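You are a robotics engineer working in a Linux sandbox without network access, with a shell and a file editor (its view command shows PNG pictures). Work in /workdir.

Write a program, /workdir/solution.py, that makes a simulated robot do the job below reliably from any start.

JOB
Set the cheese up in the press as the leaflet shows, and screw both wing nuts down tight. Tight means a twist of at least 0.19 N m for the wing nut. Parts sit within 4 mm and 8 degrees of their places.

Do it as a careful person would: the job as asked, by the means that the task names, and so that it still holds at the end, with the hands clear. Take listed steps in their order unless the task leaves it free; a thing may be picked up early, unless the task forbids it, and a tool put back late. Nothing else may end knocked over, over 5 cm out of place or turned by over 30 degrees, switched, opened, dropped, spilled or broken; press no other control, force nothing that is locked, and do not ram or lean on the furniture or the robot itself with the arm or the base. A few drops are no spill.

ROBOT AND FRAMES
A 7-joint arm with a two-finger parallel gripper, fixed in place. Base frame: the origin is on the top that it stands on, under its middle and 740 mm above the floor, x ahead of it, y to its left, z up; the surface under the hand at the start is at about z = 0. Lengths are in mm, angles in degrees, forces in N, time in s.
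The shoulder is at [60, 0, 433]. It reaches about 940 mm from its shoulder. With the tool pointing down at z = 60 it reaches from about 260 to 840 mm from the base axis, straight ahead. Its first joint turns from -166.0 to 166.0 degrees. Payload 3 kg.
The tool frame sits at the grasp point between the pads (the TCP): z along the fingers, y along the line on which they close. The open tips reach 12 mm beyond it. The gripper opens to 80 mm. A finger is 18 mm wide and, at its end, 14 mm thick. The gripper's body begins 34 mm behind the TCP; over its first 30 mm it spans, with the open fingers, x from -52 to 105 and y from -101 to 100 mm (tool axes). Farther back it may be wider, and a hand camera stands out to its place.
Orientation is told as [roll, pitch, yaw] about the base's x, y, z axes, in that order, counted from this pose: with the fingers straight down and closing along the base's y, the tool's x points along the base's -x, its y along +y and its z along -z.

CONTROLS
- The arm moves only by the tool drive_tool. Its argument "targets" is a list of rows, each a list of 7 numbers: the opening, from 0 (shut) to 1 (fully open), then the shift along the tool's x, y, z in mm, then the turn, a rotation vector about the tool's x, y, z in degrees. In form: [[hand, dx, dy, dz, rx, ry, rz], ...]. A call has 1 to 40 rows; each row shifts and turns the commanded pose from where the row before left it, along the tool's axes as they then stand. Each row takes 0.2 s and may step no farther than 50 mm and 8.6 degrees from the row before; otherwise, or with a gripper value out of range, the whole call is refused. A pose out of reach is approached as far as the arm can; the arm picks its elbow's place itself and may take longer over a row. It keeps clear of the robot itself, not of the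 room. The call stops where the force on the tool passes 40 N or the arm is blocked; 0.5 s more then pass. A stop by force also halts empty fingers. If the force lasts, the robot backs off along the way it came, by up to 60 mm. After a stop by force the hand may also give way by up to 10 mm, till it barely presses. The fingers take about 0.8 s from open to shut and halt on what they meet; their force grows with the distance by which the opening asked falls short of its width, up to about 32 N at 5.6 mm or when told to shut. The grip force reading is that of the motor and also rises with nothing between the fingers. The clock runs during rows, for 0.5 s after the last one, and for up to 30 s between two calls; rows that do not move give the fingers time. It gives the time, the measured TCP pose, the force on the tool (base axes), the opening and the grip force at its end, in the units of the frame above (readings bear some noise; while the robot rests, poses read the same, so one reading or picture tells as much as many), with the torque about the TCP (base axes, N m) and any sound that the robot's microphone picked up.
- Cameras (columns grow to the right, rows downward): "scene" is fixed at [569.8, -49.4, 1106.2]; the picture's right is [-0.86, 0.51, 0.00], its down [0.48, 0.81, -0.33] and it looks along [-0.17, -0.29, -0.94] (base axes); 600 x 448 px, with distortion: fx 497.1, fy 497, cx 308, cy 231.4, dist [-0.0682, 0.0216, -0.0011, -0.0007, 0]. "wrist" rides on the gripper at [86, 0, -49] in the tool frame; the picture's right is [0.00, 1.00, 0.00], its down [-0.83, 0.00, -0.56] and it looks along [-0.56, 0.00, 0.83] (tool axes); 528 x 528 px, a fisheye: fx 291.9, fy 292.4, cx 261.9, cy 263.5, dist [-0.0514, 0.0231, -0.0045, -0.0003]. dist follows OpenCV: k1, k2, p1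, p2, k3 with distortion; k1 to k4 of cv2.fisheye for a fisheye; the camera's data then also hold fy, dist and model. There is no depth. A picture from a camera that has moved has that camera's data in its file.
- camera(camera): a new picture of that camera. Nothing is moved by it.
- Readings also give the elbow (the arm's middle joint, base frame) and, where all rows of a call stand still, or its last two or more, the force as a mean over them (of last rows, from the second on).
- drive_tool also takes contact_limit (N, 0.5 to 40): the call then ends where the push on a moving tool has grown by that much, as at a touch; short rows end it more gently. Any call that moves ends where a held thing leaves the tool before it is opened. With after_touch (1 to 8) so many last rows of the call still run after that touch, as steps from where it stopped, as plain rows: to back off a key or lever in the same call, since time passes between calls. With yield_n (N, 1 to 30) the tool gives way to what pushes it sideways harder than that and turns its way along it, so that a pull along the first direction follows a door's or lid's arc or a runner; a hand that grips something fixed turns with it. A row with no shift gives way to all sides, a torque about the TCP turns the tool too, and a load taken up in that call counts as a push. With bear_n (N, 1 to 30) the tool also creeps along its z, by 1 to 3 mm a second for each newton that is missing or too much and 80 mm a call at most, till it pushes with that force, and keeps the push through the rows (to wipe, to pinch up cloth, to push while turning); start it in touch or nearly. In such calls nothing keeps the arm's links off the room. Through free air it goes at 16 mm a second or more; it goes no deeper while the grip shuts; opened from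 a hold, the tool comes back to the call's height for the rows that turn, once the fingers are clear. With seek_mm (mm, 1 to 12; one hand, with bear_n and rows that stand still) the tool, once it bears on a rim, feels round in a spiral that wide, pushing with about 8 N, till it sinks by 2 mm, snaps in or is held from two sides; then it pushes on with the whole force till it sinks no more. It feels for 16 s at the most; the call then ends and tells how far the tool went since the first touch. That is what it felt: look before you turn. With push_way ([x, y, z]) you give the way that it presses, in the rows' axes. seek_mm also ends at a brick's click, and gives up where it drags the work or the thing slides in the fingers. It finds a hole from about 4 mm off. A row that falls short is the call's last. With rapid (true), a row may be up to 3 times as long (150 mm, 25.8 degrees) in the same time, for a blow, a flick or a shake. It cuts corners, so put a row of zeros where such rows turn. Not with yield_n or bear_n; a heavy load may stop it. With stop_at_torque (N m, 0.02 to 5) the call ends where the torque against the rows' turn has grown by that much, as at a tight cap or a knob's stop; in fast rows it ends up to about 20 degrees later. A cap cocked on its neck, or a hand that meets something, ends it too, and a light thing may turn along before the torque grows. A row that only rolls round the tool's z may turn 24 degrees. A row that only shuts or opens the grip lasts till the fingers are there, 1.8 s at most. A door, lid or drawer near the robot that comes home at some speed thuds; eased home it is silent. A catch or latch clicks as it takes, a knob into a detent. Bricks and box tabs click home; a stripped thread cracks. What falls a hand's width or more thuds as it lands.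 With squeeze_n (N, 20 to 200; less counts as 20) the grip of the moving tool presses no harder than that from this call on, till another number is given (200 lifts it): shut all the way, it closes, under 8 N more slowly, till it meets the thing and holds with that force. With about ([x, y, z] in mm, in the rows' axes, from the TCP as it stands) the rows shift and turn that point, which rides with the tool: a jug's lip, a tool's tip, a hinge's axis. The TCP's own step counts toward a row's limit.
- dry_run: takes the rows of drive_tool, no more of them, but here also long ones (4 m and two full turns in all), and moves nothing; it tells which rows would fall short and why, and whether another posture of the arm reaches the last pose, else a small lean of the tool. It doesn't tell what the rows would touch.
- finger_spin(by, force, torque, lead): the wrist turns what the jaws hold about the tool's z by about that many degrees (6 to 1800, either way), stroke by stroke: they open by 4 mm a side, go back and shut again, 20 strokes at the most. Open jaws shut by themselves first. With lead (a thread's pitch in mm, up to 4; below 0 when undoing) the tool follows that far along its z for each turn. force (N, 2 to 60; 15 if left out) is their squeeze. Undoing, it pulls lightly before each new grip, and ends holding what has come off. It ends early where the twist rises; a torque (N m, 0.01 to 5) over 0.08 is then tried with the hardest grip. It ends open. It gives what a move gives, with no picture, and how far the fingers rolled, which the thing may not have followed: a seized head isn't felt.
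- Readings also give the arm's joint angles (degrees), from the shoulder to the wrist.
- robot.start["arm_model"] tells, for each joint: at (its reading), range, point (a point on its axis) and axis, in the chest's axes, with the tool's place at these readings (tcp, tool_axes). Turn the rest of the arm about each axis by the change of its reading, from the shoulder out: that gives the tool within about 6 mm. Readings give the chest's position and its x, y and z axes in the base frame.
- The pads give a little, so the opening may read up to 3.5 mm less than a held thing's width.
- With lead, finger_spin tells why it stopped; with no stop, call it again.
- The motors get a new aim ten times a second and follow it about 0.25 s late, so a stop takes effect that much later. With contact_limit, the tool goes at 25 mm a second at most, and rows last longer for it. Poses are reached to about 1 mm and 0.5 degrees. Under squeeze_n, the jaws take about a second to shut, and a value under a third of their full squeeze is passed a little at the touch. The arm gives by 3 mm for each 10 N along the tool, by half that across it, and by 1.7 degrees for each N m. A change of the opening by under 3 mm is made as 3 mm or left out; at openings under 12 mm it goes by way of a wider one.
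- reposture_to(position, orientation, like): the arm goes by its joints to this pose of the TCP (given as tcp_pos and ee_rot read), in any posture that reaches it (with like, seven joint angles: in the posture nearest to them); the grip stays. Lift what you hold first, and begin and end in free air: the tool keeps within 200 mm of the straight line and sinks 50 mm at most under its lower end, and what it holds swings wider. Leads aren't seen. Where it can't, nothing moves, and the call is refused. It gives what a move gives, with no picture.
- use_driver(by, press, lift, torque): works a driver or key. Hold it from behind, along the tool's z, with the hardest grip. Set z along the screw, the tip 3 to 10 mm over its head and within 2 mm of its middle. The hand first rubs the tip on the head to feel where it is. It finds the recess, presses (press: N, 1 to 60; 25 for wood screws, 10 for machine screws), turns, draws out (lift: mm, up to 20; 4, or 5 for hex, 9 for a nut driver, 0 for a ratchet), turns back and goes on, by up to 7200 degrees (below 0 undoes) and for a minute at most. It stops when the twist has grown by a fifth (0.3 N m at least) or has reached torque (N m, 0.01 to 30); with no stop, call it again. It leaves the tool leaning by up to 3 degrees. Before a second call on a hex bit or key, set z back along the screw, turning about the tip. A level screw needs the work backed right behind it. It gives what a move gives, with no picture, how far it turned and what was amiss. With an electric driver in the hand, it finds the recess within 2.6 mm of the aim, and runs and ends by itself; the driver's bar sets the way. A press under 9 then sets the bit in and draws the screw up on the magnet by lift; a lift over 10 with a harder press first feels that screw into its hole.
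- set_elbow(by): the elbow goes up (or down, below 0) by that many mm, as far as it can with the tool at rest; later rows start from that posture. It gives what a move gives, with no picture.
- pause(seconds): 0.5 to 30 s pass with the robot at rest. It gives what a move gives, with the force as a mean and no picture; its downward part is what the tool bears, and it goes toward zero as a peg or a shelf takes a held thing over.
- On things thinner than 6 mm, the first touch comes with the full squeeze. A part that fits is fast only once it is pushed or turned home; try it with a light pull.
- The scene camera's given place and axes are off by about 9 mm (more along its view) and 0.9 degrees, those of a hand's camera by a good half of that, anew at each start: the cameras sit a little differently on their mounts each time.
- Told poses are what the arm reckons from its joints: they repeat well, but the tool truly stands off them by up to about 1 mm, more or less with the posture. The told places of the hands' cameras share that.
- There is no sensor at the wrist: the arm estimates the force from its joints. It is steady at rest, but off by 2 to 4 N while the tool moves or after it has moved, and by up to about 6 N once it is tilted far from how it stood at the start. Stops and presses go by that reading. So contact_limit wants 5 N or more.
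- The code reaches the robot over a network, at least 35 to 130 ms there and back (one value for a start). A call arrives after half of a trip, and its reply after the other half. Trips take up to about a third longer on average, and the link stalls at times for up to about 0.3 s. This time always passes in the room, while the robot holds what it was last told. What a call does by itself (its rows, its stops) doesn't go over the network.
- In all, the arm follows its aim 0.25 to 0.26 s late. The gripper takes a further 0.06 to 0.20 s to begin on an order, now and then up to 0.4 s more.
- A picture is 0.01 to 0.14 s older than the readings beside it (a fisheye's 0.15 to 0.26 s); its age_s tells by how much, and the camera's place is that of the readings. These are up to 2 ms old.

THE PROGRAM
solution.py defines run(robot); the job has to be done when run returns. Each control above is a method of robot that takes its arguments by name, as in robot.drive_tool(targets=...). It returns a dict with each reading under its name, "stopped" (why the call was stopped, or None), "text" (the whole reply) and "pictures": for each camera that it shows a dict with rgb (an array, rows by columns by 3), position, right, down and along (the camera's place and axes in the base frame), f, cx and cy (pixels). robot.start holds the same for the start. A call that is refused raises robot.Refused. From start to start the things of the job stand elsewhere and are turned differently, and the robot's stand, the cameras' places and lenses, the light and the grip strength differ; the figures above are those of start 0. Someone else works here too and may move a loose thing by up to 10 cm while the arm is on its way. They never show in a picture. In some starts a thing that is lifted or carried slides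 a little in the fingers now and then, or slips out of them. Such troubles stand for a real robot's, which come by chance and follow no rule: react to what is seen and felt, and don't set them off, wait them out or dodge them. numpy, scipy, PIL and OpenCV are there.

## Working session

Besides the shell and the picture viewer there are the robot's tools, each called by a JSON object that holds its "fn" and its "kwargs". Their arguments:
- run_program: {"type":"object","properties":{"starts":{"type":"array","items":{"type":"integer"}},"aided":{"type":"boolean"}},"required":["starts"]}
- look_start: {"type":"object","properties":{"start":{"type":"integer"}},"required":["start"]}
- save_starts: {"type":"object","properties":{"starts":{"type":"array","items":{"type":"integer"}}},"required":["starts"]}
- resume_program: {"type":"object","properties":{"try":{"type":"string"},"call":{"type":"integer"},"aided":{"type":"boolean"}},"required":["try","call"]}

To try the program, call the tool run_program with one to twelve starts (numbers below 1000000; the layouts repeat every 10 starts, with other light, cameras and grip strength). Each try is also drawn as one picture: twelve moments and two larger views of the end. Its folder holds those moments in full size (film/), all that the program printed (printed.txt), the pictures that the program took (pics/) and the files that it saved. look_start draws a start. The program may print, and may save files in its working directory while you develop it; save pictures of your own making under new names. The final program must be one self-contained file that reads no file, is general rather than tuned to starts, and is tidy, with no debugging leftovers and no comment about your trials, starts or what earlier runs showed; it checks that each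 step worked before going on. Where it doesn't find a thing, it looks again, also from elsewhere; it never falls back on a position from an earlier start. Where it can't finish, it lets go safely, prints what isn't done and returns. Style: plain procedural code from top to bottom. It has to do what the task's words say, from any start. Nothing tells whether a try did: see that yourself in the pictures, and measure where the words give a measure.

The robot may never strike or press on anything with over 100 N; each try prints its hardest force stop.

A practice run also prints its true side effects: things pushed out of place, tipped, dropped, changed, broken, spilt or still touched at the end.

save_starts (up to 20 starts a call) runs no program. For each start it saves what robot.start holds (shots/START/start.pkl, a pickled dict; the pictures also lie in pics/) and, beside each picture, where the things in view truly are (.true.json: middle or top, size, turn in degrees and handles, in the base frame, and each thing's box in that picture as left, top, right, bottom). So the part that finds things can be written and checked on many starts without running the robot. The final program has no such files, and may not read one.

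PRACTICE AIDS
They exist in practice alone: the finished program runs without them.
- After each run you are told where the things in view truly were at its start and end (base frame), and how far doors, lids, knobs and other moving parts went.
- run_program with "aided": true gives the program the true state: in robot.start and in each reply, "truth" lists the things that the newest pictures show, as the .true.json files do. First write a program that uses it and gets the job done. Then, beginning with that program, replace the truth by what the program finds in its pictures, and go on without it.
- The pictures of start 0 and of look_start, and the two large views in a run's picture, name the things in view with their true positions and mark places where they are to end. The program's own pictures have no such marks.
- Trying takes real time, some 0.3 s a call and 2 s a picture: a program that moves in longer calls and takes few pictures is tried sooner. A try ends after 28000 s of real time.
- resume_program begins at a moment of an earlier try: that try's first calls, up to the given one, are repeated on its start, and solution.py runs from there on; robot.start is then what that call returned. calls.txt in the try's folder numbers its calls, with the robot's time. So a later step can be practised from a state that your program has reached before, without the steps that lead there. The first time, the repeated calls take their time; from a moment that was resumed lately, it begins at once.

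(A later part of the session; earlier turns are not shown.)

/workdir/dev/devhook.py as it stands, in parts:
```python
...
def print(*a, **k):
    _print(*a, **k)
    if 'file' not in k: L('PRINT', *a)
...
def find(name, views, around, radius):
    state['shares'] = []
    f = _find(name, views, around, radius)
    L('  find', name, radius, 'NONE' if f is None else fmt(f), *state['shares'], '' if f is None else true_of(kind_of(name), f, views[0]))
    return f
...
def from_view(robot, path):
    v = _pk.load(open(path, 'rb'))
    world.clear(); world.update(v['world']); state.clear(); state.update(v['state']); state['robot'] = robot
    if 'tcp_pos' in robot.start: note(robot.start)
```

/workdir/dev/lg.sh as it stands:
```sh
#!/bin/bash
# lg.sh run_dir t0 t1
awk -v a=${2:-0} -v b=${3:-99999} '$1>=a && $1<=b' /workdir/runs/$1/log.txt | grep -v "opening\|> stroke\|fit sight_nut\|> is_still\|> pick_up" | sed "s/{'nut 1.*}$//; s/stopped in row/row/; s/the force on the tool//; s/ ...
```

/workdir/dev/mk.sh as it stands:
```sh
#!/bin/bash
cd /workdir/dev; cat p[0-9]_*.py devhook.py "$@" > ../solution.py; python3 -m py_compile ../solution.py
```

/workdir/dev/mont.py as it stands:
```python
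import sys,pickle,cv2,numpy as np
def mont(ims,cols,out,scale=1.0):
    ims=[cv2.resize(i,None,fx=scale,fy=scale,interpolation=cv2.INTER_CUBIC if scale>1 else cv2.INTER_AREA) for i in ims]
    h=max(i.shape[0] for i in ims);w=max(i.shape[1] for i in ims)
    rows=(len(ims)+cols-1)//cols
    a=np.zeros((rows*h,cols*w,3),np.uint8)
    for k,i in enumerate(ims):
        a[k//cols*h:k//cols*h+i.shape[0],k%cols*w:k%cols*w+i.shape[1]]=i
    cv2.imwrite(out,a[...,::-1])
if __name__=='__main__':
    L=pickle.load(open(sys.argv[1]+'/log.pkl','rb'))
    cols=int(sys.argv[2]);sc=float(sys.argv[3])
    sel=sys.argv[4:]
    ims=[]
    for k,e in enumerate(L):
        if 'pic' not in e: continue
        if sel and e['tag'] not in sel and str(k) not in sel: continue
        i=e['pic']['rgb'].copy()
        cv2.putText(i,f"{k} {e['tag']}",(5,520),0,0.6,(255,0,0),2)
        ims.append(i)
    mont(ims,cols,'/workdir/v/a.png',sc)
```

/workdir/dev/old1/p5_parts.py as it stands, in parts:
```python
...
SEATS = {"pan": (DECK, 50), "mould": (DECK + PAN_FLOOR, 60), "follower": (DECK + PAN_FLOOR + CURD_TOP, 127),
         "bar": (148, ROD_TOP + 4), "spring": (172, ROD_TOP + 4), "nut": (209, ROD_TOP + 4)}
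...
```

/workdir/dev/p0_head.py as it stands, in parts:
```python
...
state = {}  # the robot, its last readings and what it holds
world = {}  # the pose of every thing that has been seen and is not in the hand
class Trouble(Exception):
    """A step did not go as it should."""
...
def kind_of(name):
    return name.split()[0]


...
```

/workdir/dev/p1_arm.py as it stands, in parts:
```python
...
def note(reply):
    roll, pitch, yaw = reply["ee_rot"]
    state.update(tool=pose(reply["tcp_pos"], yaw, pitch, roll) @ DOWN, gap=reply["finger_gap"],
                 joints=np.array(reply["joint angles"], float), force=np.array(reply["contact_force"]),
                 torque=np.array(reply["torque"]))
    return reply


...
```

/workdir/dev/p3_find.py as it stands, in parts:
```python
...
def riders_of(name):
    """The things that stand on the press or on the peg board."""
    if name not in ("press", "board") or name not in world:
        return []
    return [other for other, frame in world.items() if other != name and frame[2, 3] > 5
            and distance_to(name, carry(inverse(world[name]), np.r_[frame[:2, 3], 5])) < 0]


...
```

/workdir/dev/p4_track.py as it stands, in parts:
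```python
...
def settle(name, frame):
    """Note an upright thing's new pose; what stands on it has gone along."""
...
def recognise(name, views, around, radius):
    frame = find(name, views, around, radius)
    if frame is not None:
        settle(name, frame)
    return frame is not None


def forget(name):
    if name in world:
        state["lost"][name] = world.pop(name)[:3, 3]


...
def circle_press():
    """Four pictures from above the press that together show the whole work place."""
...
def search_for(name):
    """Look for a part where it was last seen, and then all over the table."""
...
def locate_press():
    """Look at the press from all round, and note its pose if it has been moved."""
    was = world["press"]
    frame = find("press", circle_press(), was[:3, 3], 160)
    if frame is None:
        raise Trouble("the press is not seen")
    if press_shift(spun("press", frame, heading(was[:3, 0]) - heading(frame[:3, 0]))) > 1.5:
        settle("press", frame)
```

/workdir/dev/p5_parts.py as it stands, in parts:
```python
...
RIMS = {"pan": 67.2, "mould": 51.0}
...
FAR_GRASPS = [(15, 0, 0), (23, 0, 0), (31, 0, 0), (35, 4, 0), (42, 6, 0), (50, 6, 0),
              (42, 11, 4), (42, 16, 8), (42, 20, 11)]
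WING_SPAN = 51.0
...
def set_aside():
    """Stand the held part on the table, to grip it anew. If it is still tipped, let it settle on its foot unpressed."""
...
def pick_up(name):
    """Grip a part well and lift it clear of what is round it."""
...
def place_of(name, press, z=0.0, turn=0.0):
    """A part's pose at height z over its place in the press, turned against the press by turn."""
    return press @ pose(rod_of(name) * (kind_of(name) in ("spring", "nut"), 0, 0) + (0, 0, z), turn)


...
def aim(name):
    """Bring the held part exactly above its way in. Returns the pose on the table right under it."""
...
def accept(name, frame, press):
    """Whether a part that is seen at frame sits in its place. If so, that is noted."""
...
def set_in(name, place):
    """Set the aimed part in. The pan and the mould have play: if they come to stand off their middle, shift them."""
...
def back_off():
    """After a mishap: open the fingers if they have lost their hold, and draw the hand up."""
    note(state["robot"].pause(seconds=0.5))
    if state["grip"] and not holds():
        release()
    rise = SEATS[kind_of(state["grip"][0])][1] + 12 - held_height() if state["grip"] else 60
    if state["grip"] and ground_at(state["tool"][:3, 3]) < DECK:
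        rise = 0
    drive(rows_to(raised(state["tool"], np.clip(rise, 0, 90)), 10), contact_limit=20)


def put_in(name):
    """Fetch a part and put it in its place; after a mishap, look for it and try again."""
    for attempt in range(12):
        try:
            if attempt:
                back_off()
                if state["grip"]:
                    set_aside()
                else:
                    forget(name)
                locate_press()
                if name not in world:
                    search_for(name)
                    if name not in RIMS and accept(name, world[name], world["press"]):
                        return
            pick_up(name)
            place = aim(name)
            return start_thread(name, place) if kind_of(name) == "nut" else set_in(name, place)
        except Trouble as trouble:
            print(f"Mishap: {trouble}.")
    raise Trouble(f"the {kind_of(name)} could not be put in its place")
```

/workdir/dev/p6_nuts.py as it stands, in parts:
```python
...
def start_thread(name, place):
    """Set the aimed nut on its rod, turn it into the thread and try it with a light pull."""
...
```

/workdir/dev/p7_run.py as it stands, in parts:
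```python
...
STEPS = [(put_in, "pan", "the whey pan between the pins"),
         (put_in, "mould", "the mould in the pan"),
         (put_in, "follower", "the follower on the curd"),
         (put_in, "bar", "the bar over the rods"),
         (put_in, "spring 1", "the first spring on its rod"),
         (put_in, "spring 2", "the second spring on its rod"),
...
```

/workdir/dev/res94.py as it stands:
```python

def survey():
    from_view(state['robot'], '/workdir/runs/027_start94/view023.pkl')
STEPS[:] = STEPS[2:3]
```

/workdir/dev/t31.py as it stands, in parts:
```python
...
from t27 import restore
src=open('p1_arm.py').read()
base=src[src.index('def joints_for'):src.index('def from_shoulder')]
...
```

```bash
cd /workdir/dev; python3 - <<'E'
s=open('p5_parts.py').read()
s=s.replace('(42, 20, 11)]','(42, 20, 11), (42, 23, 13.5)]')
a=s.index('def put_in(name):')
s=s[:a]+'''def is_centred(name, views):
    place = place_of(name, world["press"], SEATS[name][0])[:3, 3]
    return recognise(name, views, place, 30) and np.linalg.norm(world[name][:3, 3] - place) < 3


def recover(name):
    """After a mishap: empty the hand, look the press over and find the part. True if it has fallen into its place."""
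    back_off()
    if state["grip"]:
        set_aside()
    else:
        forget(name)
    views = locate_press()
    if name not in world:
        search_for(name)
        if name not in RIMS and accept(name, world[name], world["press"]):
            return True
    if name == "follower" and name not in riders_of("press") and not is_centred("mould", views):
        put_in("mould")
    return False


def put_in(name):
    """Fetch a part and put it in its place; after a mishap, try again."""
    for attempt in range(12):
        try:
            if attempt and recover(name):
                return
            pick_up(name)
            place = aim(name)
            return start_thread(name, place) if kind_of(name) == "nut" else set_in(name, place)
        except Trouble as trouble:
            print(f"Mishap: {trouble}.")
    raise Trouble(f"the {kind_of(name)} could not be put in its place")


'''
s=s.replace('''"""After a mishap: open the fingers if they have lost their hold, and draw the hand up."""''','''"""Open the fingers if they have lost their hold, and draw the hand up."""''')
open('p5_parts.py','w').write(s)
s=open('p4_track.py').read()
s=s.replace('''    """Look at the press from all round, and note its pose if it has been moved."""
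    was = world["press"]
    frame = find("press", circle_press(), was[:3, 3], 160)
''','''    """Look at the press from all round, and note its pose if it has been moved. Returns the pictures."""
    views, was = circle_press(), world["press"]
    frame = find("press", views, was[:3, 3], 160)
''')
s=s.replace('''        settle("press", frame)


''','''        settle("press", frame)
    return views


''')
open('p4_track.py','w').write(s)
E
tail -15 p4_track.py; awk 'length>120{print FILENAME": "FNR}' p[0-9]_*.py; ./mk.sh res94.py; grep -n " 450\.[0-9]" ../runs/030_start94/calls.txt; ls ../runs/030_start94 | head -30 | tr '\n' ' '
```

```text
        raise Trouble("the press is not seen where it stood")
    return frame if press_shift(frame) < 5 else world["press"]


def locate_press():
    """Look at the press from all round, and note its pose if it has been moved. Returns the pictures."""
    views, was = circle_press(), world["press"]
    frame = find("press", views, was[:3, 3], 160)
    if frame is None:
        raise Trouble("the press is not seen")
    if press_shift(spun("press", frame, heading(was[:3, 0]) - heading(frame[:3, 0]))) > 1.5:
        settle("press", frame)
    return views


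260:260 450.6 s pause
261:261 450.7 s camera
calls.txt film film.png log.txt pics printed.txt solution.py view000.pkl view001.pkl view002.pkl view003.pkl view004.pkl view005.pkl view006.pkl view007.pkl view008.pkl view009.pkl view010.pkl view011.pkl view012.pkl view013.pkl view014.pkl view015.pkl view016.pkl view017.pkl view018.pkl view019.pkl view020.pkl view021.pkl view022.pkl 
```

{"fn": "resume_program", "kwargs": {"try": "027_start94", "call": 125}}

```text
start 94: the program ran to its end; ended at 287 s after 56 calls; force stops 0; side effects: none; picture: runs/031_start94/film.png
truly, at the start (base frame, mm): press base middle [347.0, -440.0, 110.0], turned 126.0 degrees; whey pan middle [524.0, -646.0, 10.0], turned 122.0 degrees; cheese mould middle [594.0, -377.0, 43.0], turned 127.0 degrees; wooden follower middle [700.0, -557.0, 30.0], turned 119.0 degrees; press bar middle [90.0, -274.0, 12.0], turned 145.0 degrees; press spring middle [285.0, -176.0, 28.0], turned 153.0 degrees; press spring middle [214.0, -139.0, 28.0], turned 153.0 degrees; wing nut middle [319.0, -120.0, 24.0], turned 153.0 degrees; wing nut middle [239.0, -79.0, 24.0], turned 153.0 degrees; peg board middle [263.0, -131.0, 10.0], turned 153.0 degrees
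truly, at the end (base frame, mm): press base middle [347.0, -440.0, 110.0], turned 126.0 degrees; whey pan middle [346.0, -441.0, 42.0], turned 67.0 degrees; cheese mould middle [348.0, -442.0, 78.0], turned 164.0 degrees; wooden follower middle [348.0, -442.0, 118.0], turned 69.0 degrees; press bar middle [90.0, -274.0, 12.0], turned 145.0 degrees; press spring middle [285.0, -176.0, 28.0], turned 153.0 degrees; press spring middle [214.0, -139.0, 28.0], turned 153.0 degrees; wing nut middle [319.0, -120.0, 24.0], turned 153.0 degrees; wing nut middle [239.0, -79.0, 24.0], turned 153.0 degrees
The cheese is set up in the press and both wing nuts are tight.
```

```bash
cd /workdir/dev; ./lg.sh 031_start94 212 290 200 | cut -c1-190 | head -24
cat > res94b.py <<'E'

def survey():
    from_view(state['robot'], '/workdir/runs/030_start94/view023.pkl')
STEPS[:] = STEPS[2:4]
_pu = pick_up
def pick_up(name):
    global pick_up
    pick_up = _pu
    raise Trouble('test')
E
./mk.sh res94b.py
```

```text
 212.7 look 2 look_round p=[ 572.6 -446.7 209.6] rpy=[ 0.1 0.1 128.9] gap 15.9
 212.7 find_fallen follower 180 p=[ 656.4 -638.2 1. ] rpy=[0.1 0.1 0. ] 0.81 0.81 0.8 0.8 0.8 0.79 0.8 0.81 0.45 0.28 0.26 0.23 0.81 0.8 0.79 0.8 0.8 0.8 0.17 0.18 0.19 
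 222.0 travelled: p=[618.5, -571.4, 122.3] rot=[-0.2, 42.2, 120.0] F=[-0.2, -1.3, 1.2] gap=15.9 q=[-30, 66, -20, 83, -7, -7, -146] 
 223.2 look 3 is_still_there p=[ 618.1 -571.7 121.7] rpy=[ -0.2 42.2 120. ] gap 15.9
 223.2 find follower 140 p=[ 655.8 -637.9 0. ] rpy=[0. 0. 0.] 0.86 0.16 0.09 0.07 0.11 
 228.8 drive feel_to 11 : p=[646.8, -624.6, 54.0] rot=[0.2, 41.8, 120.0] F=[-0.2, -1.6, 0.5] gap=60.8 q=[-40, 90, -16, 42, -7, 9, -148] 
 230.5 > set_aside 
 230.5 way_aside tight 0.00 lift 18 to p=[ 616.9 -504.4 53.5] rpy=[ 0. 41.9 119.9] q [-20, 72, -27, 89, -2, -14, -139]
 237.5 > set_down 28.49999999999995 
 240.1 drive feel_to 10 : p=[616.3, -504.7, 54.0] rot=[0.1, 42.2, 119.9] F=[-0.9, 0.0, 1.8] gap=35.6 q=[-19, 72, -29, 89, -5, -14, -134] row 10: touch
 241.3 drive feel_to 4 : p=[616.5, -504.2, 54.0] rot=[0.1, 42.2, 120.1] F=[0.6, -1.0, 1.0] gap=35.6 q=[-19, 72, -29, 89, -5, -14, -134] row 3: touch
 244.5 > grip follower 
 248.9 travelled: p=[625.5, -518.1, 137.4] rot=[0.1, 0.0, 45.0] F=[0.5, 0.4, 0.1] gap=51.6 q=[-43, 63, 0, 62, 0, 54, -88] 
 250.0 look 4 is_still_there p=[ 625.8 -518.1 137.9] rpy=[ 0. 0. 45.2] gap 51.6
 250.0 find follower 140 p=[ 624.3 -519.4 0. ] rpy=[0. 0. 0.] 0.86 0.07 0.05 0.19 
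 255.2 drive feel_to 10 : p=[624.3, -519.2, 48.3] rot=[0.0, 0.0, 44.7] F=[0.1, 0.0, 0.7] gap=60.8 q=[-43, 76, 0, 52, 0, 52, -87] 
 257.6 look 5 grip p=[ 624.3 -519.2 48.4] rpy=[-0.1 0. 44.7] gap 37.3
 257.6 fit_near sits_in_hand follower p=[ 624. -518.5 0.7] rpy=[-0. -0.7 44.7] 0.77 change p=[0.4 0.8 0.7] rpy=[-0. -0.7 0. ] 
 261.4 > aim follower 
 268.3 travelled: p=[347.6, -440.5, 201.4] rot=[-0.3, 0.8, -8.4] F=[0.0, 0.1, -0.6] gap=37.3 q=[-55, 19, -2, 132, 0, 29, -48] 
 271.1 look 6 sight_way_in p=[ 346.3 -442.6 187.3] rpy=[ 0.2 0.7 -8.4] gap 37.3
 271.1 fit_near sits_in_hand follower p=[ 345.5 -441.9 139.6] rpy=[ 0.3 -0. -8.4] 0.83 change p=[-0.6 -0.4 0. ] rpy=[-0. 0. -0.] 
 271.1 fit check_press press p=[ 345.8 -440.3 0. ] rpy=[ 0. 0. -53.3] 0.79 change p=[-0.7 -0.3 0. ] rpy=[0. 0. 0.1] 
 277.1 > lead_in follower 
```

{"fn": "resume_program", "kwargs": {"try": "030_start94", "call": 261}}

```text
start 94: the program ran to its end; ended at 614 s after 107 calls; force stops 0; side effects: none; picture: runs/032_start94/film.png
truly, at the start (base frame, mm): press base middle [347.0, -440.0, 110.0], turned 126.0 degrees; whey pan middle [524.0, -646.0, 10.0], turned 122.0 degrees; cheese mould middle [594.0, -377.0, 43.0], turned 127.0 degrees; wooden follower middle [700.0, -557.0, 30.0], turned 119.0 degrees; press bar middle [90.0, -274.0, 12.0], turned 145.0 degrees; press spring middle [285.0, -176.0, 28.0], turned 153.0 degrees; press spring middle [214.0, -139.0, 28.0], turned 153.0 degrees; wing nut middle [319.0, -120.0, 24.0], turned 153.0 degrees; wing nut middle [239.0, -79.0, 24.0], turned 153.0 degrees; peg board middle [263.0, -131.0, 10.0], turned 153.0 degrees
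truly, at the end (base frame, mm): press base middle [334.0, -438.0, 110.0], turned 127.0 degrees; whey pan middle [332.0, -436.0, 42.0], turned 72.0 degrees; cheese mould middle [333.0, -438.0, 78.0], turned 173.0 degrees; wooden follower middle [334.0, -438.0, 118.0], turned 71.0 degrees; press bar middle [334.0, -439.0, 160.0], turned -53.0 degrees; press spring middle [285.0, -176.0, 28.0], turned 153.0 degrees; press spring middle [214.0, -139.0, 28.0], turned 153.0 degrees; wing nut middle [319.0, -120.0, 24.0], turned 153.0 degrees; wing nut middle [239.0, -79.0, 24.0], turned 153.0 degrees; peg board middle [263.0, -131.0, 10.0], turned 153.0 degrees
Mishap: test.
The cheese is set up in the press and both wing nuts are tight.
```

```bash
cd /workdir/dev; rm -rf old4; mkdir old4; cp p[0-9]_*.py old4/; cat p[0-9]_*.py > ../solution.py; cd ..; python3 -m py_compile solution.py; python3 -m pyflakes solution.py 2>&1 | head; python3 - <<'E'
import ast,re,collections
src=open('/workdir/solution.py').read()
t=ast.parse(src)
defs=[n.name for n in t.body if isinstance(n,(ast.FunctionDef,ast.ClassDef))]+[x.id for n in t.body if isinstance(n,ast.Assign) for x in n.targets if isinstance(x,ast.Name)]
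use=collections.Counter(n.id for n in ast.walk(t) if isinstance(n,ast.Name) and isinstance(n.ctx,ast.Load))
print('unused:',[d for d in defs if not use[d]])
print('dups:',[d for d,c in collections.Counter(defs).items() if c>1])
print('long:',[i for i,l in enumerate(src.split('\n'),1) if len(l)>120], 'lines',src.count('\n'))
print('3 blanks:',[src[:m.start()].count('\n') for m in re.finditer(r'\n\n\n\n',src)])
for m in re.finditer(r'# -{20,}.*',src): print(repr(src[m.start()-4:m.start()]),m.group()[-25:])
for k in set(re.findall(r'state\["(\w+)"\]',src))|set(re.findall(r'(\w+)=',' '.join(re.findall(r'state\.update\((?:.|\n)*?\)\n',src)))):
    print(k,len(re.findall(r'state\["%s"\]'%k,src)),end='; ')
print()
# unused arguments / locals
for f in [n for n in ast.walk(t) if isinstance(n,ast.FunctionDef)]:
    loads={n.id for n in ast.walk(f) if isinstance(n,ast.Name) and isinstance(n.ctx,ast.Load)}
    stores={n.id for n in ast.walk(f) if isinstance(n,ast.Name) and isinstance(n.ctx,ast.Store)}|{a.arg for a in f.args.args}
    u=stores-loads-{'_'}
    if u: print(f.name,u)
print(re.findall(r'(?i)open\(|pickle|truth|trial\b|start \d|earlier|debug',src))
E
```

```text
python3.13: No module named pyflakes
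unused: ['run']
dups: []
long: [] lines 1692
3 blanks: []
'on\n\n' -------------- the things
'"\n\n\n' ---------------- geometry
')\n\n\n' ----------------- the arm
')\n\n\n' ------------------ moving
')\n\n\n' ------------------ seeing
']\n\n\n' ----------------- finding
'e\n\n\n' ----------- keeping track
's\n\n\n' -------------- picking up
')\n\n\n' -------- putting in place
')\n\n\n' ----------- the wing nuts
')\n\n\n' ----------------- the job
gap 8; table 2; chest 1; robot 7; torque 0; opening 3; mount 4; turned 3; tool 35; dice 1; grip 31; joints 6; width 3; arm 7; lost 2; force 0; 
[]
```

```bash
cd /workdir/dev; python3 - <<'E'
s=open('p1_arm.py').read()
s=s.replace('''                 joints=np.array(reply["joint angles"], float), force=np.array(reply["contact_force"]),
                 torque=np.array(reply["torque"]))
''','''                 joints=np.array(reply["joint angles"], float))
''')
open('p1_arm.py','w').write(s)
E
grep -n "def note" -A6 p1_arm.py; sed -n 1,16p p5_parts.py; cat p[0-9]_*.py > ../solution.py; cd ..; python3 -m py_compile solution.py && md5sum solution.py
```

```text
197:def note(reply):
198-    roll, pitch, yaw = reply["ee_rot"]
199-    state.update(tool=pose(reply["tcp_pos"], yaw, pitch, roll) @ DOWN, gap=reply["finger_gap"],
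200-                 joints=np.array(reply["joint angles"], float))
201-    return reply
202-
203-
# ---------------------------------------------------------------- picking up

# How high above its foot a part is gripped, and how wide it is there.
GRIPS = {"pan": (17, 3.6), "mould": (76, 4.6), "follower": (48, 37.2), "bar": (19, 41.8),
         "spring": (26, 23.5), "nut": (16, 20.4)}
RIMS = {"pan": 67.2, "mould": 51.0}
# For far parts the hand leans, and stays back and low so that only the ends of the pads grip: (lean, back, low).
FAR_GRASPS = [(15, 0, 0), (23, 0, 0), (31, 0, 0), (35, 4, 0), (42, 6, 0), (50, 6, 0),
              (42, 11, 4), (42, 16, 8), (42, 20, 11), (42, 23, 13.5)]
WING_SPAN = 51.0
FINGER_ROOM = 23.0


def lies_flat(kind, frame):
    return kind in ("spring", "nut") and tilt_of(frame) > 55

41188d49c418814f7a8008e29c3140f2  solution.py
```

{"fn": "run_program", "kwargs": {"starts": [95,96,97,98,99,100,101,102,103,104,105,106]}}

```text
start 95: the program ran to its end; ended at 893 s after 533 calls; force stops 0; side effects: none; picture: runs/033_start95/film.png
truly, at the start (base frame, mm): press base middle [563.0, -152.0, 110.0], turned -178.0 degrees; whey pan middle [784.0, -169.0, 10.0], turned 177.0 degrees; cheese mould middle [670.0, 44.0, 43.0], turned -177.0 degrees; wooden follower middle [876.0, 12.0, 30.0], turned 170.0 degrees; press bar middle [219.0, -184.0, 12.0], turned -175.0 degrees; press spring middle [359.0, -9.0, 28.0], turned -165.0 degrees; press spring middle [282.0, -30.0, 28.0], turned -165.0 degrees; wing nut middle [347.0, 55.0, 24.0], turned -165.0 degrees; wing nut middle [260.0, 32.0, 24.0], turned -165.0 degrees; peg board middle [313.0, 10.0, 10.0], turned -165.0 degrees
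truly, at the end (base frame, mm): press base middle [563.0, -154.0, 110.0], turned -178.0 degrees; whey pan middle [563.0, -155.0, 42.0], turned -169.0 degrees; cheese mould middle [562.0, -156.0, 78.0], turned -174.0 degrees; wooden follower middle [564.0, -157.0, 118.0], turned 171.0 degrees; press bar middle [564.0, -154.0, 160.0], turned 2.0 degrees; press spring middle [662.0, -150.0, 190.0], turned 135.0 degrees; press spring middle [462.0, -159.0, 190.0], turned 176.0 degrees; wing nut middle [663.0, -149.0, 223.0], turned -28.0 degrees; leaflet middle [805.0, -447.0, 133.0], turned -179.0 degrees
Mishap: the spring slipped out of the fingers.
The cheese is set up in the press and both wing nuts are tight.

start 96: the program ran to its end; ended at 859 s after 524 calls; force stops 0; side effects: none; picture: runs/033_start96/film.png
truly, at the start (base frame, mm): press base middle [547.0, -128.0, 110.0], turned -174.0 degrees; whey pan middle [817.0, -141.0, 10.0], turned -145.0 degrees; cheese mould middle [665.0, 85.0, 43.0], turned -151.0 degrees; wooden follower middle [850.0, 38.0, 30.0], turned 161.0 degrees; press bar middle [216.0, -175.0, 12.0], turned 162.0 degrees; press spring middle [366.0, 69.0, 28.0], turned -176.0 degrees; press spring middle [287.0, 63.0, 28.0], turned -176.0 degrees; wing nut middle [367.0, 134.0, 24.0], turned -176.0 degrees; wing nut middle [277.0, 127.0, 24.0], turned -176.0 degrees; leaflet middle [719.0, -402.0, 133.0], turned 180.0 degrees; peg board middle [324.0, 96.0, 10.0], turned -176.0 degrees; small farm cheese middle [150.0, -410.0, 22.0], turned 180.0 degrees
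truly, at the end (base frame, mm): press base middle [546.0, -128.0, 110.0], turned -174.0 degrees; whey pan middle [546.0, -128.0, 42.0], turned -167.0 degrees; cheese mould middle [548.0, -128.0, 78.0], turned 50.0 degrees; wooden follower middle [548.0, -128.0, 118.0], turned 137.0 degrees; press bar middle [547.0, -128.0, 160.0], turned 5.0 degrees; press spring middle [446.0, -137.0, 190.0], turned 115.0 degrees; press spring middle [646.0, -118.0, 190.0], turned -155.0 degrees; wing nut middle [446.0, -137.0, 223.0], turned -35.0 degrees; wing nut middle [645.0, -118.0, 223.0], turned -25.0 degrees; leaflet middle [719.0, -402.0, 133.0], turned 180.0 degrees
The cheese is set up in the press and both wing nuts are tight.

start 97: the program ran to its end; ended at 999 s after 554 calls; force stops 0; side effects: none; picture: runs/033_start97/film.png
truly, at the start (base frame, mm): press base middle [541.0, -78.0, 110.0], turned -178.0 degrees; whey pan middle [813.0, -90.0, 10.0], turned 159.0 degrees; cheese mould middle [683.0, 132.0, 43.0], turned -170.0 degrees; wooden follower middle [899.0, 144.0, 30.0], turned 180.0 degrees; press bar middle [249.0, -173.0, 12.0], turned -177.0 degrees; press spring middle [387.0, 94.0, 28.0], turned -180.0 degrees; press spring middle [307.0, 94.0, 28.0], turned -180.0 degrees; wing nut middle [392.0, 159.0, 24.0], turned -180.0 degrees; wing nut middle [302.0, 159.0, 24.0], turned -180.0 degrees; peg board middle [347.0, 124.0, 10.0], turned -180.0 degrees
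truly, at the end (base frame, mm): press base middle [540.0, -78.0, 110.0], turned -178.0 degrees; whey pan middle [541.0, -78.0, 42.0], turned 160.0 degrees; cheese mould middle [540.0, -77.0, 78.0], turned -168.0 degrees; wooden follower middle [541.0, -78.0, 118.0], turned 92.0 degrees; press bar middle [542.0, -78.0, 160.0], turned 2.0 degrees; press spring middle [441.0, -82.0, 190.0], turned -178.0 degrees; press spring middle [640.0, -75.0, 190.0], turned -178.0 degrees; wing nut middle [440.0, -82.0, 223.0], turned -26.0 degrees; wing nut middle [640.0, -75.0, 223.0], turned -21.0 degrees; leaflet middle [815.0, -314.0, 133.0], turned -179.0 degrees
Mishap: the arm was stopped on its way (the held thing left the tool; the commanded pose is now the measured one).
The cheese is set up in the press and both wing nuts are tight.

start 98: the program ran to its end; ended at 866 s after 531 calls; force stops 0; side effects: none; picture: runs/033_start98/film.png
truly, at the start (base frame, mm): press base middle [568.0, 49.0, 110.0], turned 178.0 degrees; whey pan middle [805.0, 27.0, 10.0], turned -172.0 degrees; cheese mould middle [695.0, 235.0, 43.0], turned 159.0 degrees; wooden follower middle [888.0, 230.0, 30.0], turned -168.0 degrees; press bar middle [246.0, -97.0, 12.0], turned 170.0 degrees; press spring middle [328.0, 147.0, 28.0], turned -157.0 degrees; press spring middle [255.0, 116.0, 28.0], turned -157.0 degrees; wing nut middle [307.0, 209.0, 24.0], turned -157.0 degrees; wing nut middle [224.0, 173.0, 24.0], turned -157.0 degrees; peg board middle [280.0, 159.0, 10.0], turned -157.0 degrees
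truly, at the end (base frame, mm): press base middle [568.0, 48.0, 110.0], turned 178.0 degrees; whey pan middle [569.0, 47.0, 42.0], turned -161.0 degrees; cheese mould middle [567.0, 47.0, 78.0], turned 171.0 degrees; wooden follower middle [566.0, 47.0, 118.0], turned -171.0 degrees; press bar middle [569.0, 49.0, 160.0], turned -2.0 degrees; press spring middle [468.0, 53.0, 190.0], turned -143.0 degrees; press spring middle [668.0, 44.0, 190.0], turned 169.0 degrees; wing nut middle [668.0, 44.0, 223.0], turned -11.0 degrees; wing nut middle [468.0, 53.0, 223.0], turned -7.0 degrees; leaflet middle [879.0, -196.0, 133.0], turned -173.0 degrees
The cheese is set up in the press and both wing nuts are tight.

start 99: the program ran to its end; ended at 960 s after 569 calls; force stops 0; side effects: none; picture: runs/033_start99/film.png
truly, at the start (base frame, mm): press base middle [541.0, -59.0, 110.0], turned -178.0 degrees; whey pan middle [761.0, -46.0, 10.0], turned 177.0 degrees; cheese mould middle [714.0, 143.0, 43.0], turned 172.0 degrees; wooden follower middle [908.0, -30.0, 30.0], turned 170.0 degrees; press bar middle [228.0, -166.0, 12.0], turned 170.0 degrees; press spring middle [341.0, 23.0, 28.0], turned -170.0 degrees; press spring middle [262.0, 9.0, 28.0], turned -170.0 degrees; wing nut middle [335.0, 88.0, 24.0], turned -170.0 degrees; wing nut middle [246.0, 72.0, 24.0], turned -170.0 degrees; peg board middle [296.0, 46.0, 10.0], turned -170.0 degrees; leaflet middle [745.0, -271.0, 133.0], turned -177.0 degrees
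truly, at the end (base frame, mm): press base middle [541.0, -60.0, 110.0], turned -178.0 degrees; whey pan middle [541.0, -60.0, 42.0], turned -61.0 degrees; cheese mould middle [540.0, -60.0, 78.0], turned -171.0 degrees; wooden follower middle [541.0, -61.0, 118.0], turned 114.0 degrees; press bar middle [542.0, -60.0, 160.0], turned 2.0 degrees; press spring middle [641.0, -56.0, 190.0], turned 159.0 degrees; press spring middle [440.0, -63.0, 190.0], turned -170.0 degrees; wing nut middle [441.0, -63.0, 223.0], turned -26.0 degrees; wing nut middle [641.0, -56.0, 223.0], turned 159.0 degrees; leaflet middle [745.0, -271.0, 133.0], turned -177.0 degrees
Mishap: the nut slipped out of the fingers.
The cheese is set up in the press and both wing nuts are tight.

start 100: the program ran to its end; ended at 810 s after 497 calls; force stops 0; side effects: none; picture: runs/033_start100/film.png
truly, at the start (base frame, mm): press base middle [350.0, -434.0, 110.0], turned 138.0 degrees; whey pan middle [513.0, -597.0, 10.0], turned 135.0 degrees; cheese mould middle [595.0, -418.0, 43.0], turned 157.0 degrees; wooden follower middle [725.0, -504.0, 30.0], turned 139.0 degrees; press bar middle [54.0, -272.0, 12.0], turned 149.0 degrees; press spring middle [266.0, -186.0, 28.0], turned 127.0 degrees; press spring middle [217.0, -123.0, 28.0], turned 127.0 degrees; wing nut middle [320.0, -151.0, 24.0], turned 127.0 degrees; wing nut middle [266.0, -79.0, 24.0], turned 127.0 degrees; peg board middle [265.0, -136.0, 10.0], turned 127.0 degrees
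truly, at the end (base frame, mm): press base middle [350.0, -434.0, 110.0], turned 138.0 degrees; whey pan middle [351.0, -435.0, 42.0], turned 151.0 degrees; cheese mould middle [350.0, -435.0, 78.0], turned 160.0 degrees; wooden follower middle [350.0, -436.0, 118.0], turned 52.0 degrees; press bar middle [350.0, -435.0, 160.0], turned -42.0 degrees; press spring middle [275.0, -367.0, 190.0], turned 114.0 degrees; press spring middle [424.0, -501.0, 190.0], turned 98.0 degrees; wing nut middle [276.0, -367.0, 223.0], turned -74.0 degrees; wing nut middle [424.0, -501.0, 223.0], turned -69.0 degrees; leaflet middle [327.0, -760.0, 133.0], turned 129.0 degrees
The cheese is set up in the press and both wing nuts are tight.

start 101: the program ran to its end; ended at 90 s after 63 calls; force stops 0; side effects: none; picture: runs/033_start101/film.png
truly, at the start (base frame, mm): press base middle [353.0, -415.0, 110.0], turned 137.0 degrees; whey pan middle [513.0, -597.0, 10.0], turned 135.0 degrees; cheese mould middle [574.0, -359.0, 43.0], turned 140.0 degrees; wooden follower middle [700.0, -544.0, 30.0], turned 156.0 degrees; press bar middle [95.0, -241.0, 12.0], turned 144.0 degrees; press spring middle [304.0, -162.0, 28.0], turned 149.0 degrees; press spring middle [235.0, -121.0, 28.0], turned 149.0 degrees; wing nut middle [342.0, -109.0, 24.0], turned 149.0 degrees; wing nut middle [264.0, -63.0, 24.0], turned 149.0 degrees; peg board middle [285.0, -116.0, 10.0], turned 149.0 degrees
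truly, at the end (base frame, mm): press base middle [353.0, -415.0, 110.0], turned 137.0 degrees; whey pan middle [513.0, -597.0, 10.0], turned 135.0 degrees; cheese mould middle [574.0, -359.0, 43.0], turned 140.0 degrees; wooden follower middle [700.0, -544.0, 30.0], turned 156.0 degrees; press bar middle [95.0, -241.0, 12.0], turned 144.0 degrees; press spring middle [304.0, -162.0, 28.0], turned 149.0 degrees; press spring middle [235.0, -121.0, 28.0], turned 149.0 degrees; wing nut middle [342.0, -109.0, 24.0], turned 149.0 degrees; wing nut middle [264.0, -63.0, 24.0], turned 149.0 degrees; peg board middle [285.0, -116.0, 10.0], turned 149.0 degrees; leaflet middle [338.0, -716.0, 133.0], turned 129.0 degrees
Stopped: the press was not found. Not done: the whey pan between the pins; the mould in the pan; the follower on the curd; the bar over the rods; the first spring on its rod; the second spring on its rod; the first wing nut on its rod; the second wing nut on its rod; one wing nut tight; the other wing nut tight.

start 102: the program ran to its end; ended at 847 s after 521 calls; force stops 0; side effects: none; picture: runs/033_start102/film.png
truly, at the start (base frame, mm): press base middle [547.0, -70.0, 110.0], turned 170.0 degrees; whey pan middle [787.0, -68.0, 10.0], turned 180.0 degrees; cheese mould middle [709.0, 156.0, 43.0], turned 174.0 degrees; wooden follower middle [905.0, 133.0, 30.0], turned -159.0 degrees; press bar middle [224.0, -162.0, 12.0], turned 169.0 degrees; press spring middle [330.0, 64.0, 28.0], turned -163.0 degrees; press spring middle [253.0, 41.0, 28.0], turned -163.0 degrees; wing nut middle [316.0, 128.0, 24.0], turned -163.0 degrees; wing nut middle [229.0, 102.0, 24.0], turned -163.0 degrees; small farm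 cheese middle [150.0, -360.0, 22.0], turned 180.0 degrees; peg board middle [283.0, 82.0, 10.0], turned -163.0 degrees
truly, at the end (base frame, mm): press base middle [547.0, -70.0, 110.0], turned 170.0 degrees; whey pan middle [548.0, -70.0, 42.0], turned -177.0 degrees; cheese mould middle [547.0, -70.0, 78.0], turned 178.0 degrees; wooden follower middle [548.0, -70.0, 118.0], turned 131.0 degrees; press bar middle [547.0, -70.0, 160.0], turned -10.0 degrees; press spring middle [448.0, -53.0, 190.0], turned -129.0 degrees; press spring middle [645.0, -85.0, 190.0], turned 158.0 degrees; wing nut middle [448.0, -53.0, 223.0], turned -23.0 degrees; wing nut middle [645.0, -86.0, 223.0], turned -23.0 degrees; leaflet middle [930.0, -281.0, 133.0], turned 171.0 degrees
The cheese is set up in the press and both wing nuts are tight.

start 103: the program ran to its end; ended at 869 s after 535 calls; force stops 0; side effects: none; picture: runs/033_start103/film.png
truly, at the start (base frame, mm): press base middle [431.0, -332.0, 110.0], turned 131.0 degrees; whey pan middle [568.0, -568.0, 10.0], turned 154.0 degrees; cheese mould middle [666.0, -304.0, 43.0], turned 132.0 degrees; wooden follower middle [739.0, -449.0, 30.0], turned 139.0 degrees; press bar middle [172.0, -186.0, 12.0], turned 108.0 degrees; press spring middle [340.0, -95.0, 28.0], turned 146.0 degrees; press spring middle [274.0, -50.0, 28.0], turned 146.0 degrees; wing nut middle [380.0, -44.0, 24.0], turned 146.0 degrees; wing nut middle [306.0, 7.0, 24.0], turned 146.0 degrees; leaflet middle [394.0, -727.0, 133.0], turned 134.0 degrees
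truly, at the end (base frame, mm): press base middle [429.0, -332.0, 110.0], turned 131.0 degrees; whey pan middle [430.0, -334.0, 42.0], turned 147.0 degrees; cheese mould middle [429.0, -334.0, 78.0], turned 142.0 degrees; wooden follower middle [429.0, -334.0, 118.0], turned 118.0 degrees; press bar middle [430.0, -332.0, 160.0], turned -49.0 degrees; press spring middle [365.0, -256.0, 190.0], turned 155.0 degrees; press spring middle [495.0, -407.0, 190.0], turned 156.0 degrees; wing nut middle [364.0, -256.0, 223.0], turned -54.0 degrees; wing nut middle [495.0, -407.0, 223.0], turned -57.0 degrees; leaflet middle [394.0, -727.0, 133.0], turned 134.0 degrees
Mishap: the follower slipped out of the fingers.
The cheese is set up in the press and both wing nuts are tight.

start 104: the program ran to its end; ended at 909 s after 545 calls; force stops 0; side effects: none; picture: runs/033_start104/film.png
truly, at the start (base frame, mm): press base middle [347.0, -440.0, 110.0], turned 126.0 degrees; whey pan middle [524.0, -646.0, 10.0], turned 122.0 degrees; cheese mould middle [594.0, -377.0, 43.0], turned 127.0 degrees; wooden follower middle [700.0, -557.0, 30.0], turned 119.0 degrees; press bar middle [90.0, -274.0, 12.0], turned 145.0 degrees; press spring middle [285.0, -176.0, 28.0], turned 153.0 degrees; press spring middle [214.0, -139.0, 28.0], turned 153.0 degrees; wing nut middle [319.0, -120.0, 24.0], turned 153.0 degrees; wing nut middle [239.0, -79.0, 24.0], turned 153.0 degrees; small farm cheese middle [-148.0, -361.0, 22.0], turned 135.0 degrees
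truly, at the end (base frame, mm): press base middle [346.0, -440.0, 110.0], turned 126.0 degrees; whey pan middle [345.0, -440.0, 42.0], turned 67.0 degrees; cheese mould middle [346.0, -441.0, 78.0], turned 161.0 degrees; wooden follower middle [346.0, -440.0, 118.0], turned 80.0 degrees; press bar middle [347.0, -441.0, 160.0], turned -54.0 degrees; press spring middle [287.0, -360.0, 190.0], turned 144.0 degrees; press spring middle [406.0, -521.0, 190.0], turned -172.0 degrees; wing nut middle [405.0, -521.0, 223.0], turned -72.0 degrees; wing nut middle [287.0, -360.0, 223.0], turned -72.0 degrees; leaflet middle [379.0, -849.0, 133.0], turned 128.0 degrees
Mishap: the spring slipped out of the fingers.
The cheese is set up in the press and both wing nuts are tight.

start 105: the program ran to its end; ended at 1128 s after 666 calls; force stops 0; side effects: none; picture: runs/033_start105/film.png
truly, at the start (base frame, mm): press base middle [563.0, -152.0, 110.0], turned -178.0 degrees; whey pan middle [784.0, -169.0, 10.0], turned 177.0 degrees; cheese mould middle [670.0, 44.0, 43.0], turned -177.0 degrees; wooden follower middle [876.0, 12.0, 30.0], turned 170.0 degrees; press bar middle [219.0, -184.0, 12.0], turned -175.0 degrees; press spring middle [359.0, -9.0, 28.0], turned -165.0 degrees; press spring middle [282.0, -30.0, 28.0], turned -165.0 degrees; wing nut middle [347.0, 55.0, 24.0], turned -165.0 degrees; wing nut middle [260.0, 32.0, 24.0], turned -165.0 degrees; peg board middle [313.0, 10.0, 10.0], turned -165.0 degrees
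truly, at the end (base frame, mm): press base middle [563.0, -153.0, 110.0], turned -178.0 degrees; whey pan middle [563.0, -154.0, 42.0], turned -169.0 degrees; cheese mould middle [564.0, -154.0, 78.0], turned 17.0 degrees; wooden follower middle [565.0, -153.0, 118.0], turned 143.0 degrees; press bar middle [564.0, -152.0, 160.0], turned 3.0 degrees; press spring middle [463.0, -157.0, 190.0], turned 157.0 degrees; press spring middle [663.0, -149.0, 190.0], turned 128.0 degrees; wing nut middle [663.0, -148.0, 223.0], turned 151.0 degrees; wing nut middle [463.0, -157.0, 223.0], turned -36.0 degrees; leaflet middle [805.0, -447.0, 133.0], turned -179.0 degrees
Mishap: the pan slipped out of the fingers.
Mishap: the fingers did not close well on the mould.
Mishap: the spring slipped out of the fingers.
Mishap: the spring slipped out of the fingers.
The cheese is set up in the press and both wing nuts are tight.

start 106: the program ran to its end; ended at 848 s after 503 calls; force stops 0; side effects: none; picture: runs/033_start106/film.png
truly, at the start (base frame, mm): press base middle [547.0, -128.0, 110.0], turned -174.0 degrees; whey pan middle [817.0, -141.0, 10.0], turned -145.0 degrees; cheese mould middle [665.0, 85.0, 43.0], turned -151.0 degrees; wooden follower middle [850.0, 38.0, 30.0], turned 161.0 degrees; press bar middle [216.0, -175.0, 12.0], turned 162.0 degrees; press spring middle [366.0, 69.0, 28.0], turned -176.0 degrees; press spring middle [287.0, 63.0, 28.0], turned -176.0 degrees; wing nut middle [367.0, 134.0, 24.0], turned -176.0 degrees; wing nut middle [277.0, 127.0, 24.0], turned -176.0 degrees; leaflet middle [719.0, -402.0, 133.0], turned 180.0 degrees; peg board middle [324.0, 96.0, 10.0], turned -176.0 degrees;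 small farm cheese middle [150.0, -410.0, 22.0], turned 180.0 degrees
truly, at the end (base frame, mm): press base middle [546.0, -129.0, 110.0], turned -175.0 degrees; whey pan middle [547.0, -128.0, 42.0], turned -164.0 degrees; cheese mould middle [548.0, -130.0, 78.0], turned -177.0 degrees; wooden follower middle [547.0, -130.0, 118.0], turned 106.0 degrees; press bar middle [547.0, -128.0, 160.0], turned 5.0 degrees; press spring middle [447.0, -139.0, 190.0], turned -170.0 degrees; press spring middle [646.0, -119.0, 190.0], turned 129.0 degrees; wing nut middle [646.0, -120.0, 223.0], turned 153.0 degrees; wing nut middle [446.0, -138.0, 223.0], turned -35.0 degrees; leaflet middle [719.0, -402.0, 133.0], turned 180.0 degrees
The cheese is set up in the press and both wing nuts are tight.
```

```bash
cd /workdir/runs/033_start101; ls pics | tr '\n' ' '; cat calls.txt | awk '{print $1,$2,$4}' | tr '\n' ';' | cut -c1-1500; cd /workdir/dev; python3 - <<'E'
from mont import mont
import glob,cv2
fs=sorted(glob.glob('/workdir/runs/033_start101/pics/*.png'))
print(fs)
ims=[cv2.resize(cv2.imread(f)[...,::-1],(420,420)) for f in fs[:12]]
mont(ims,4,'/workdir/v/a.png')
E
```

```text
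000_scene.json 000_scene.png 000_wrist.json 000_wrist.png 006_wrist.json 006_wrist.png 009_wrist.json 009_wrist.png 013_wrist.json 013_wrist.png 018_wrist.json 018_wrist.png 021_wrist.json 021_wrist.png 026_wrist.json 026_wrist.png 031_wrist.json 031_wrist.png 035_wrist.json 035_wrist.png 040_wrist.json 040_wrist.png 043_wrist.json 043_wrist.png 051_wrist.json 051_wrist.png 058_wrist.json 058_wrist.png 062_wrist.json 062_wrist.png 065_wrist.json 065_wrist.png 070_wrist.json 070_wrist.png 074_wrist.json 074_wrist.png 1 2.4 drive_tool;2 4.5 reposture_to;3 5.8 reposture_to;4 6.8 pause;5 6.9 camera;6 9.3 reposture_to;7 10.3 pause;8 10.4 camera;9 13.0 reposture_to;10 14.1 pause;11 14.1 camera;12 16.9 reposture_to;13 19.7 reposture_to;14 20.8 pause;15 20.8 camera;16 23.6 reposture_to;17 24.6 pause;18 24.6 camera;19 27.8 reposture_to;20 30.6 reposture_to;21 31.6 pause;22 31.7 camera;23 34.2 reposture_to;24 35.5 reposture_to;25 36.5 pause;26 36.5 camera;27 40.0 reposture_to;28 41.0 pause;29 41.1 camera;30 43.9 reposture_to;31 46.6 reposture_to;32 47.7 pause;33 47.7 camera;34 50.5 reposture_to;35 51.6 pause;36 51.6 camera;37 53.7 reposture_to;38 55.4 reposture_to;39 57.2 reposture_to;40 59.0 reposture_to;41 60.0 pause;42 60.0 camera;43 62.5 reposture_to;44 63.9 reposture_to;45 65.3 reposture_to;46 67.5 reposture_to;47 68.5 pause;48 68.6 camera;49 70.2 reposture_to;50 71.3 pause;51 71.3 camera;52 74.0 reposture_to;53 75.0 pause;54 75.1 camera;55 77.9 reposture_to;56 80.7 reposture_to;57 81.7 pause;58 81.8 camera;59 84.5 reposture_to;60 85.6 pause;61 85.6 camera;62 86.8 drive_tool;63 90.5 drive_tool;
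['/workdir/runs/033_start101/pics/000_scene.png', '/workdir/runs/033_start101/pics/000_wrist.png', '/workdir/runs/033_start101/pics/006_wrist.png', '/workdir/runs/033_start101/pics/009_wrist.png', '/workdir/runs/033_start101/pics/013_wrist.png', '/workdir/runs/033_start101/pics/018_wrist.png', '/workdir/runs/033_start101/pics/021_wrist.png', '/workdir/runs/033_start101/pics/026_wrist.png', '/workdir/runs/033_start101/pics/031_wrist.png', '/workdir/runs/033_start101/pics/035_wrist.png', '/workdir/runs/033_start101/pics/040_wrist.png', '/workdir/runs/033_start101/pics/043_wrist.png', '/workdir/runs/033_start101/pics/051_wrist.png', '/workdir/runs/033_start101/pics/058_wrist.png', '/workdir/runs/033_start101/pics/062_wrist.png', '/workdir/runs/033_start101/pics/065_wrist.png', '/workdir/runs/033_start101/pics/070_wrist.png', '/workdir/runs/033_start101/pics/074_wrist.png']
```

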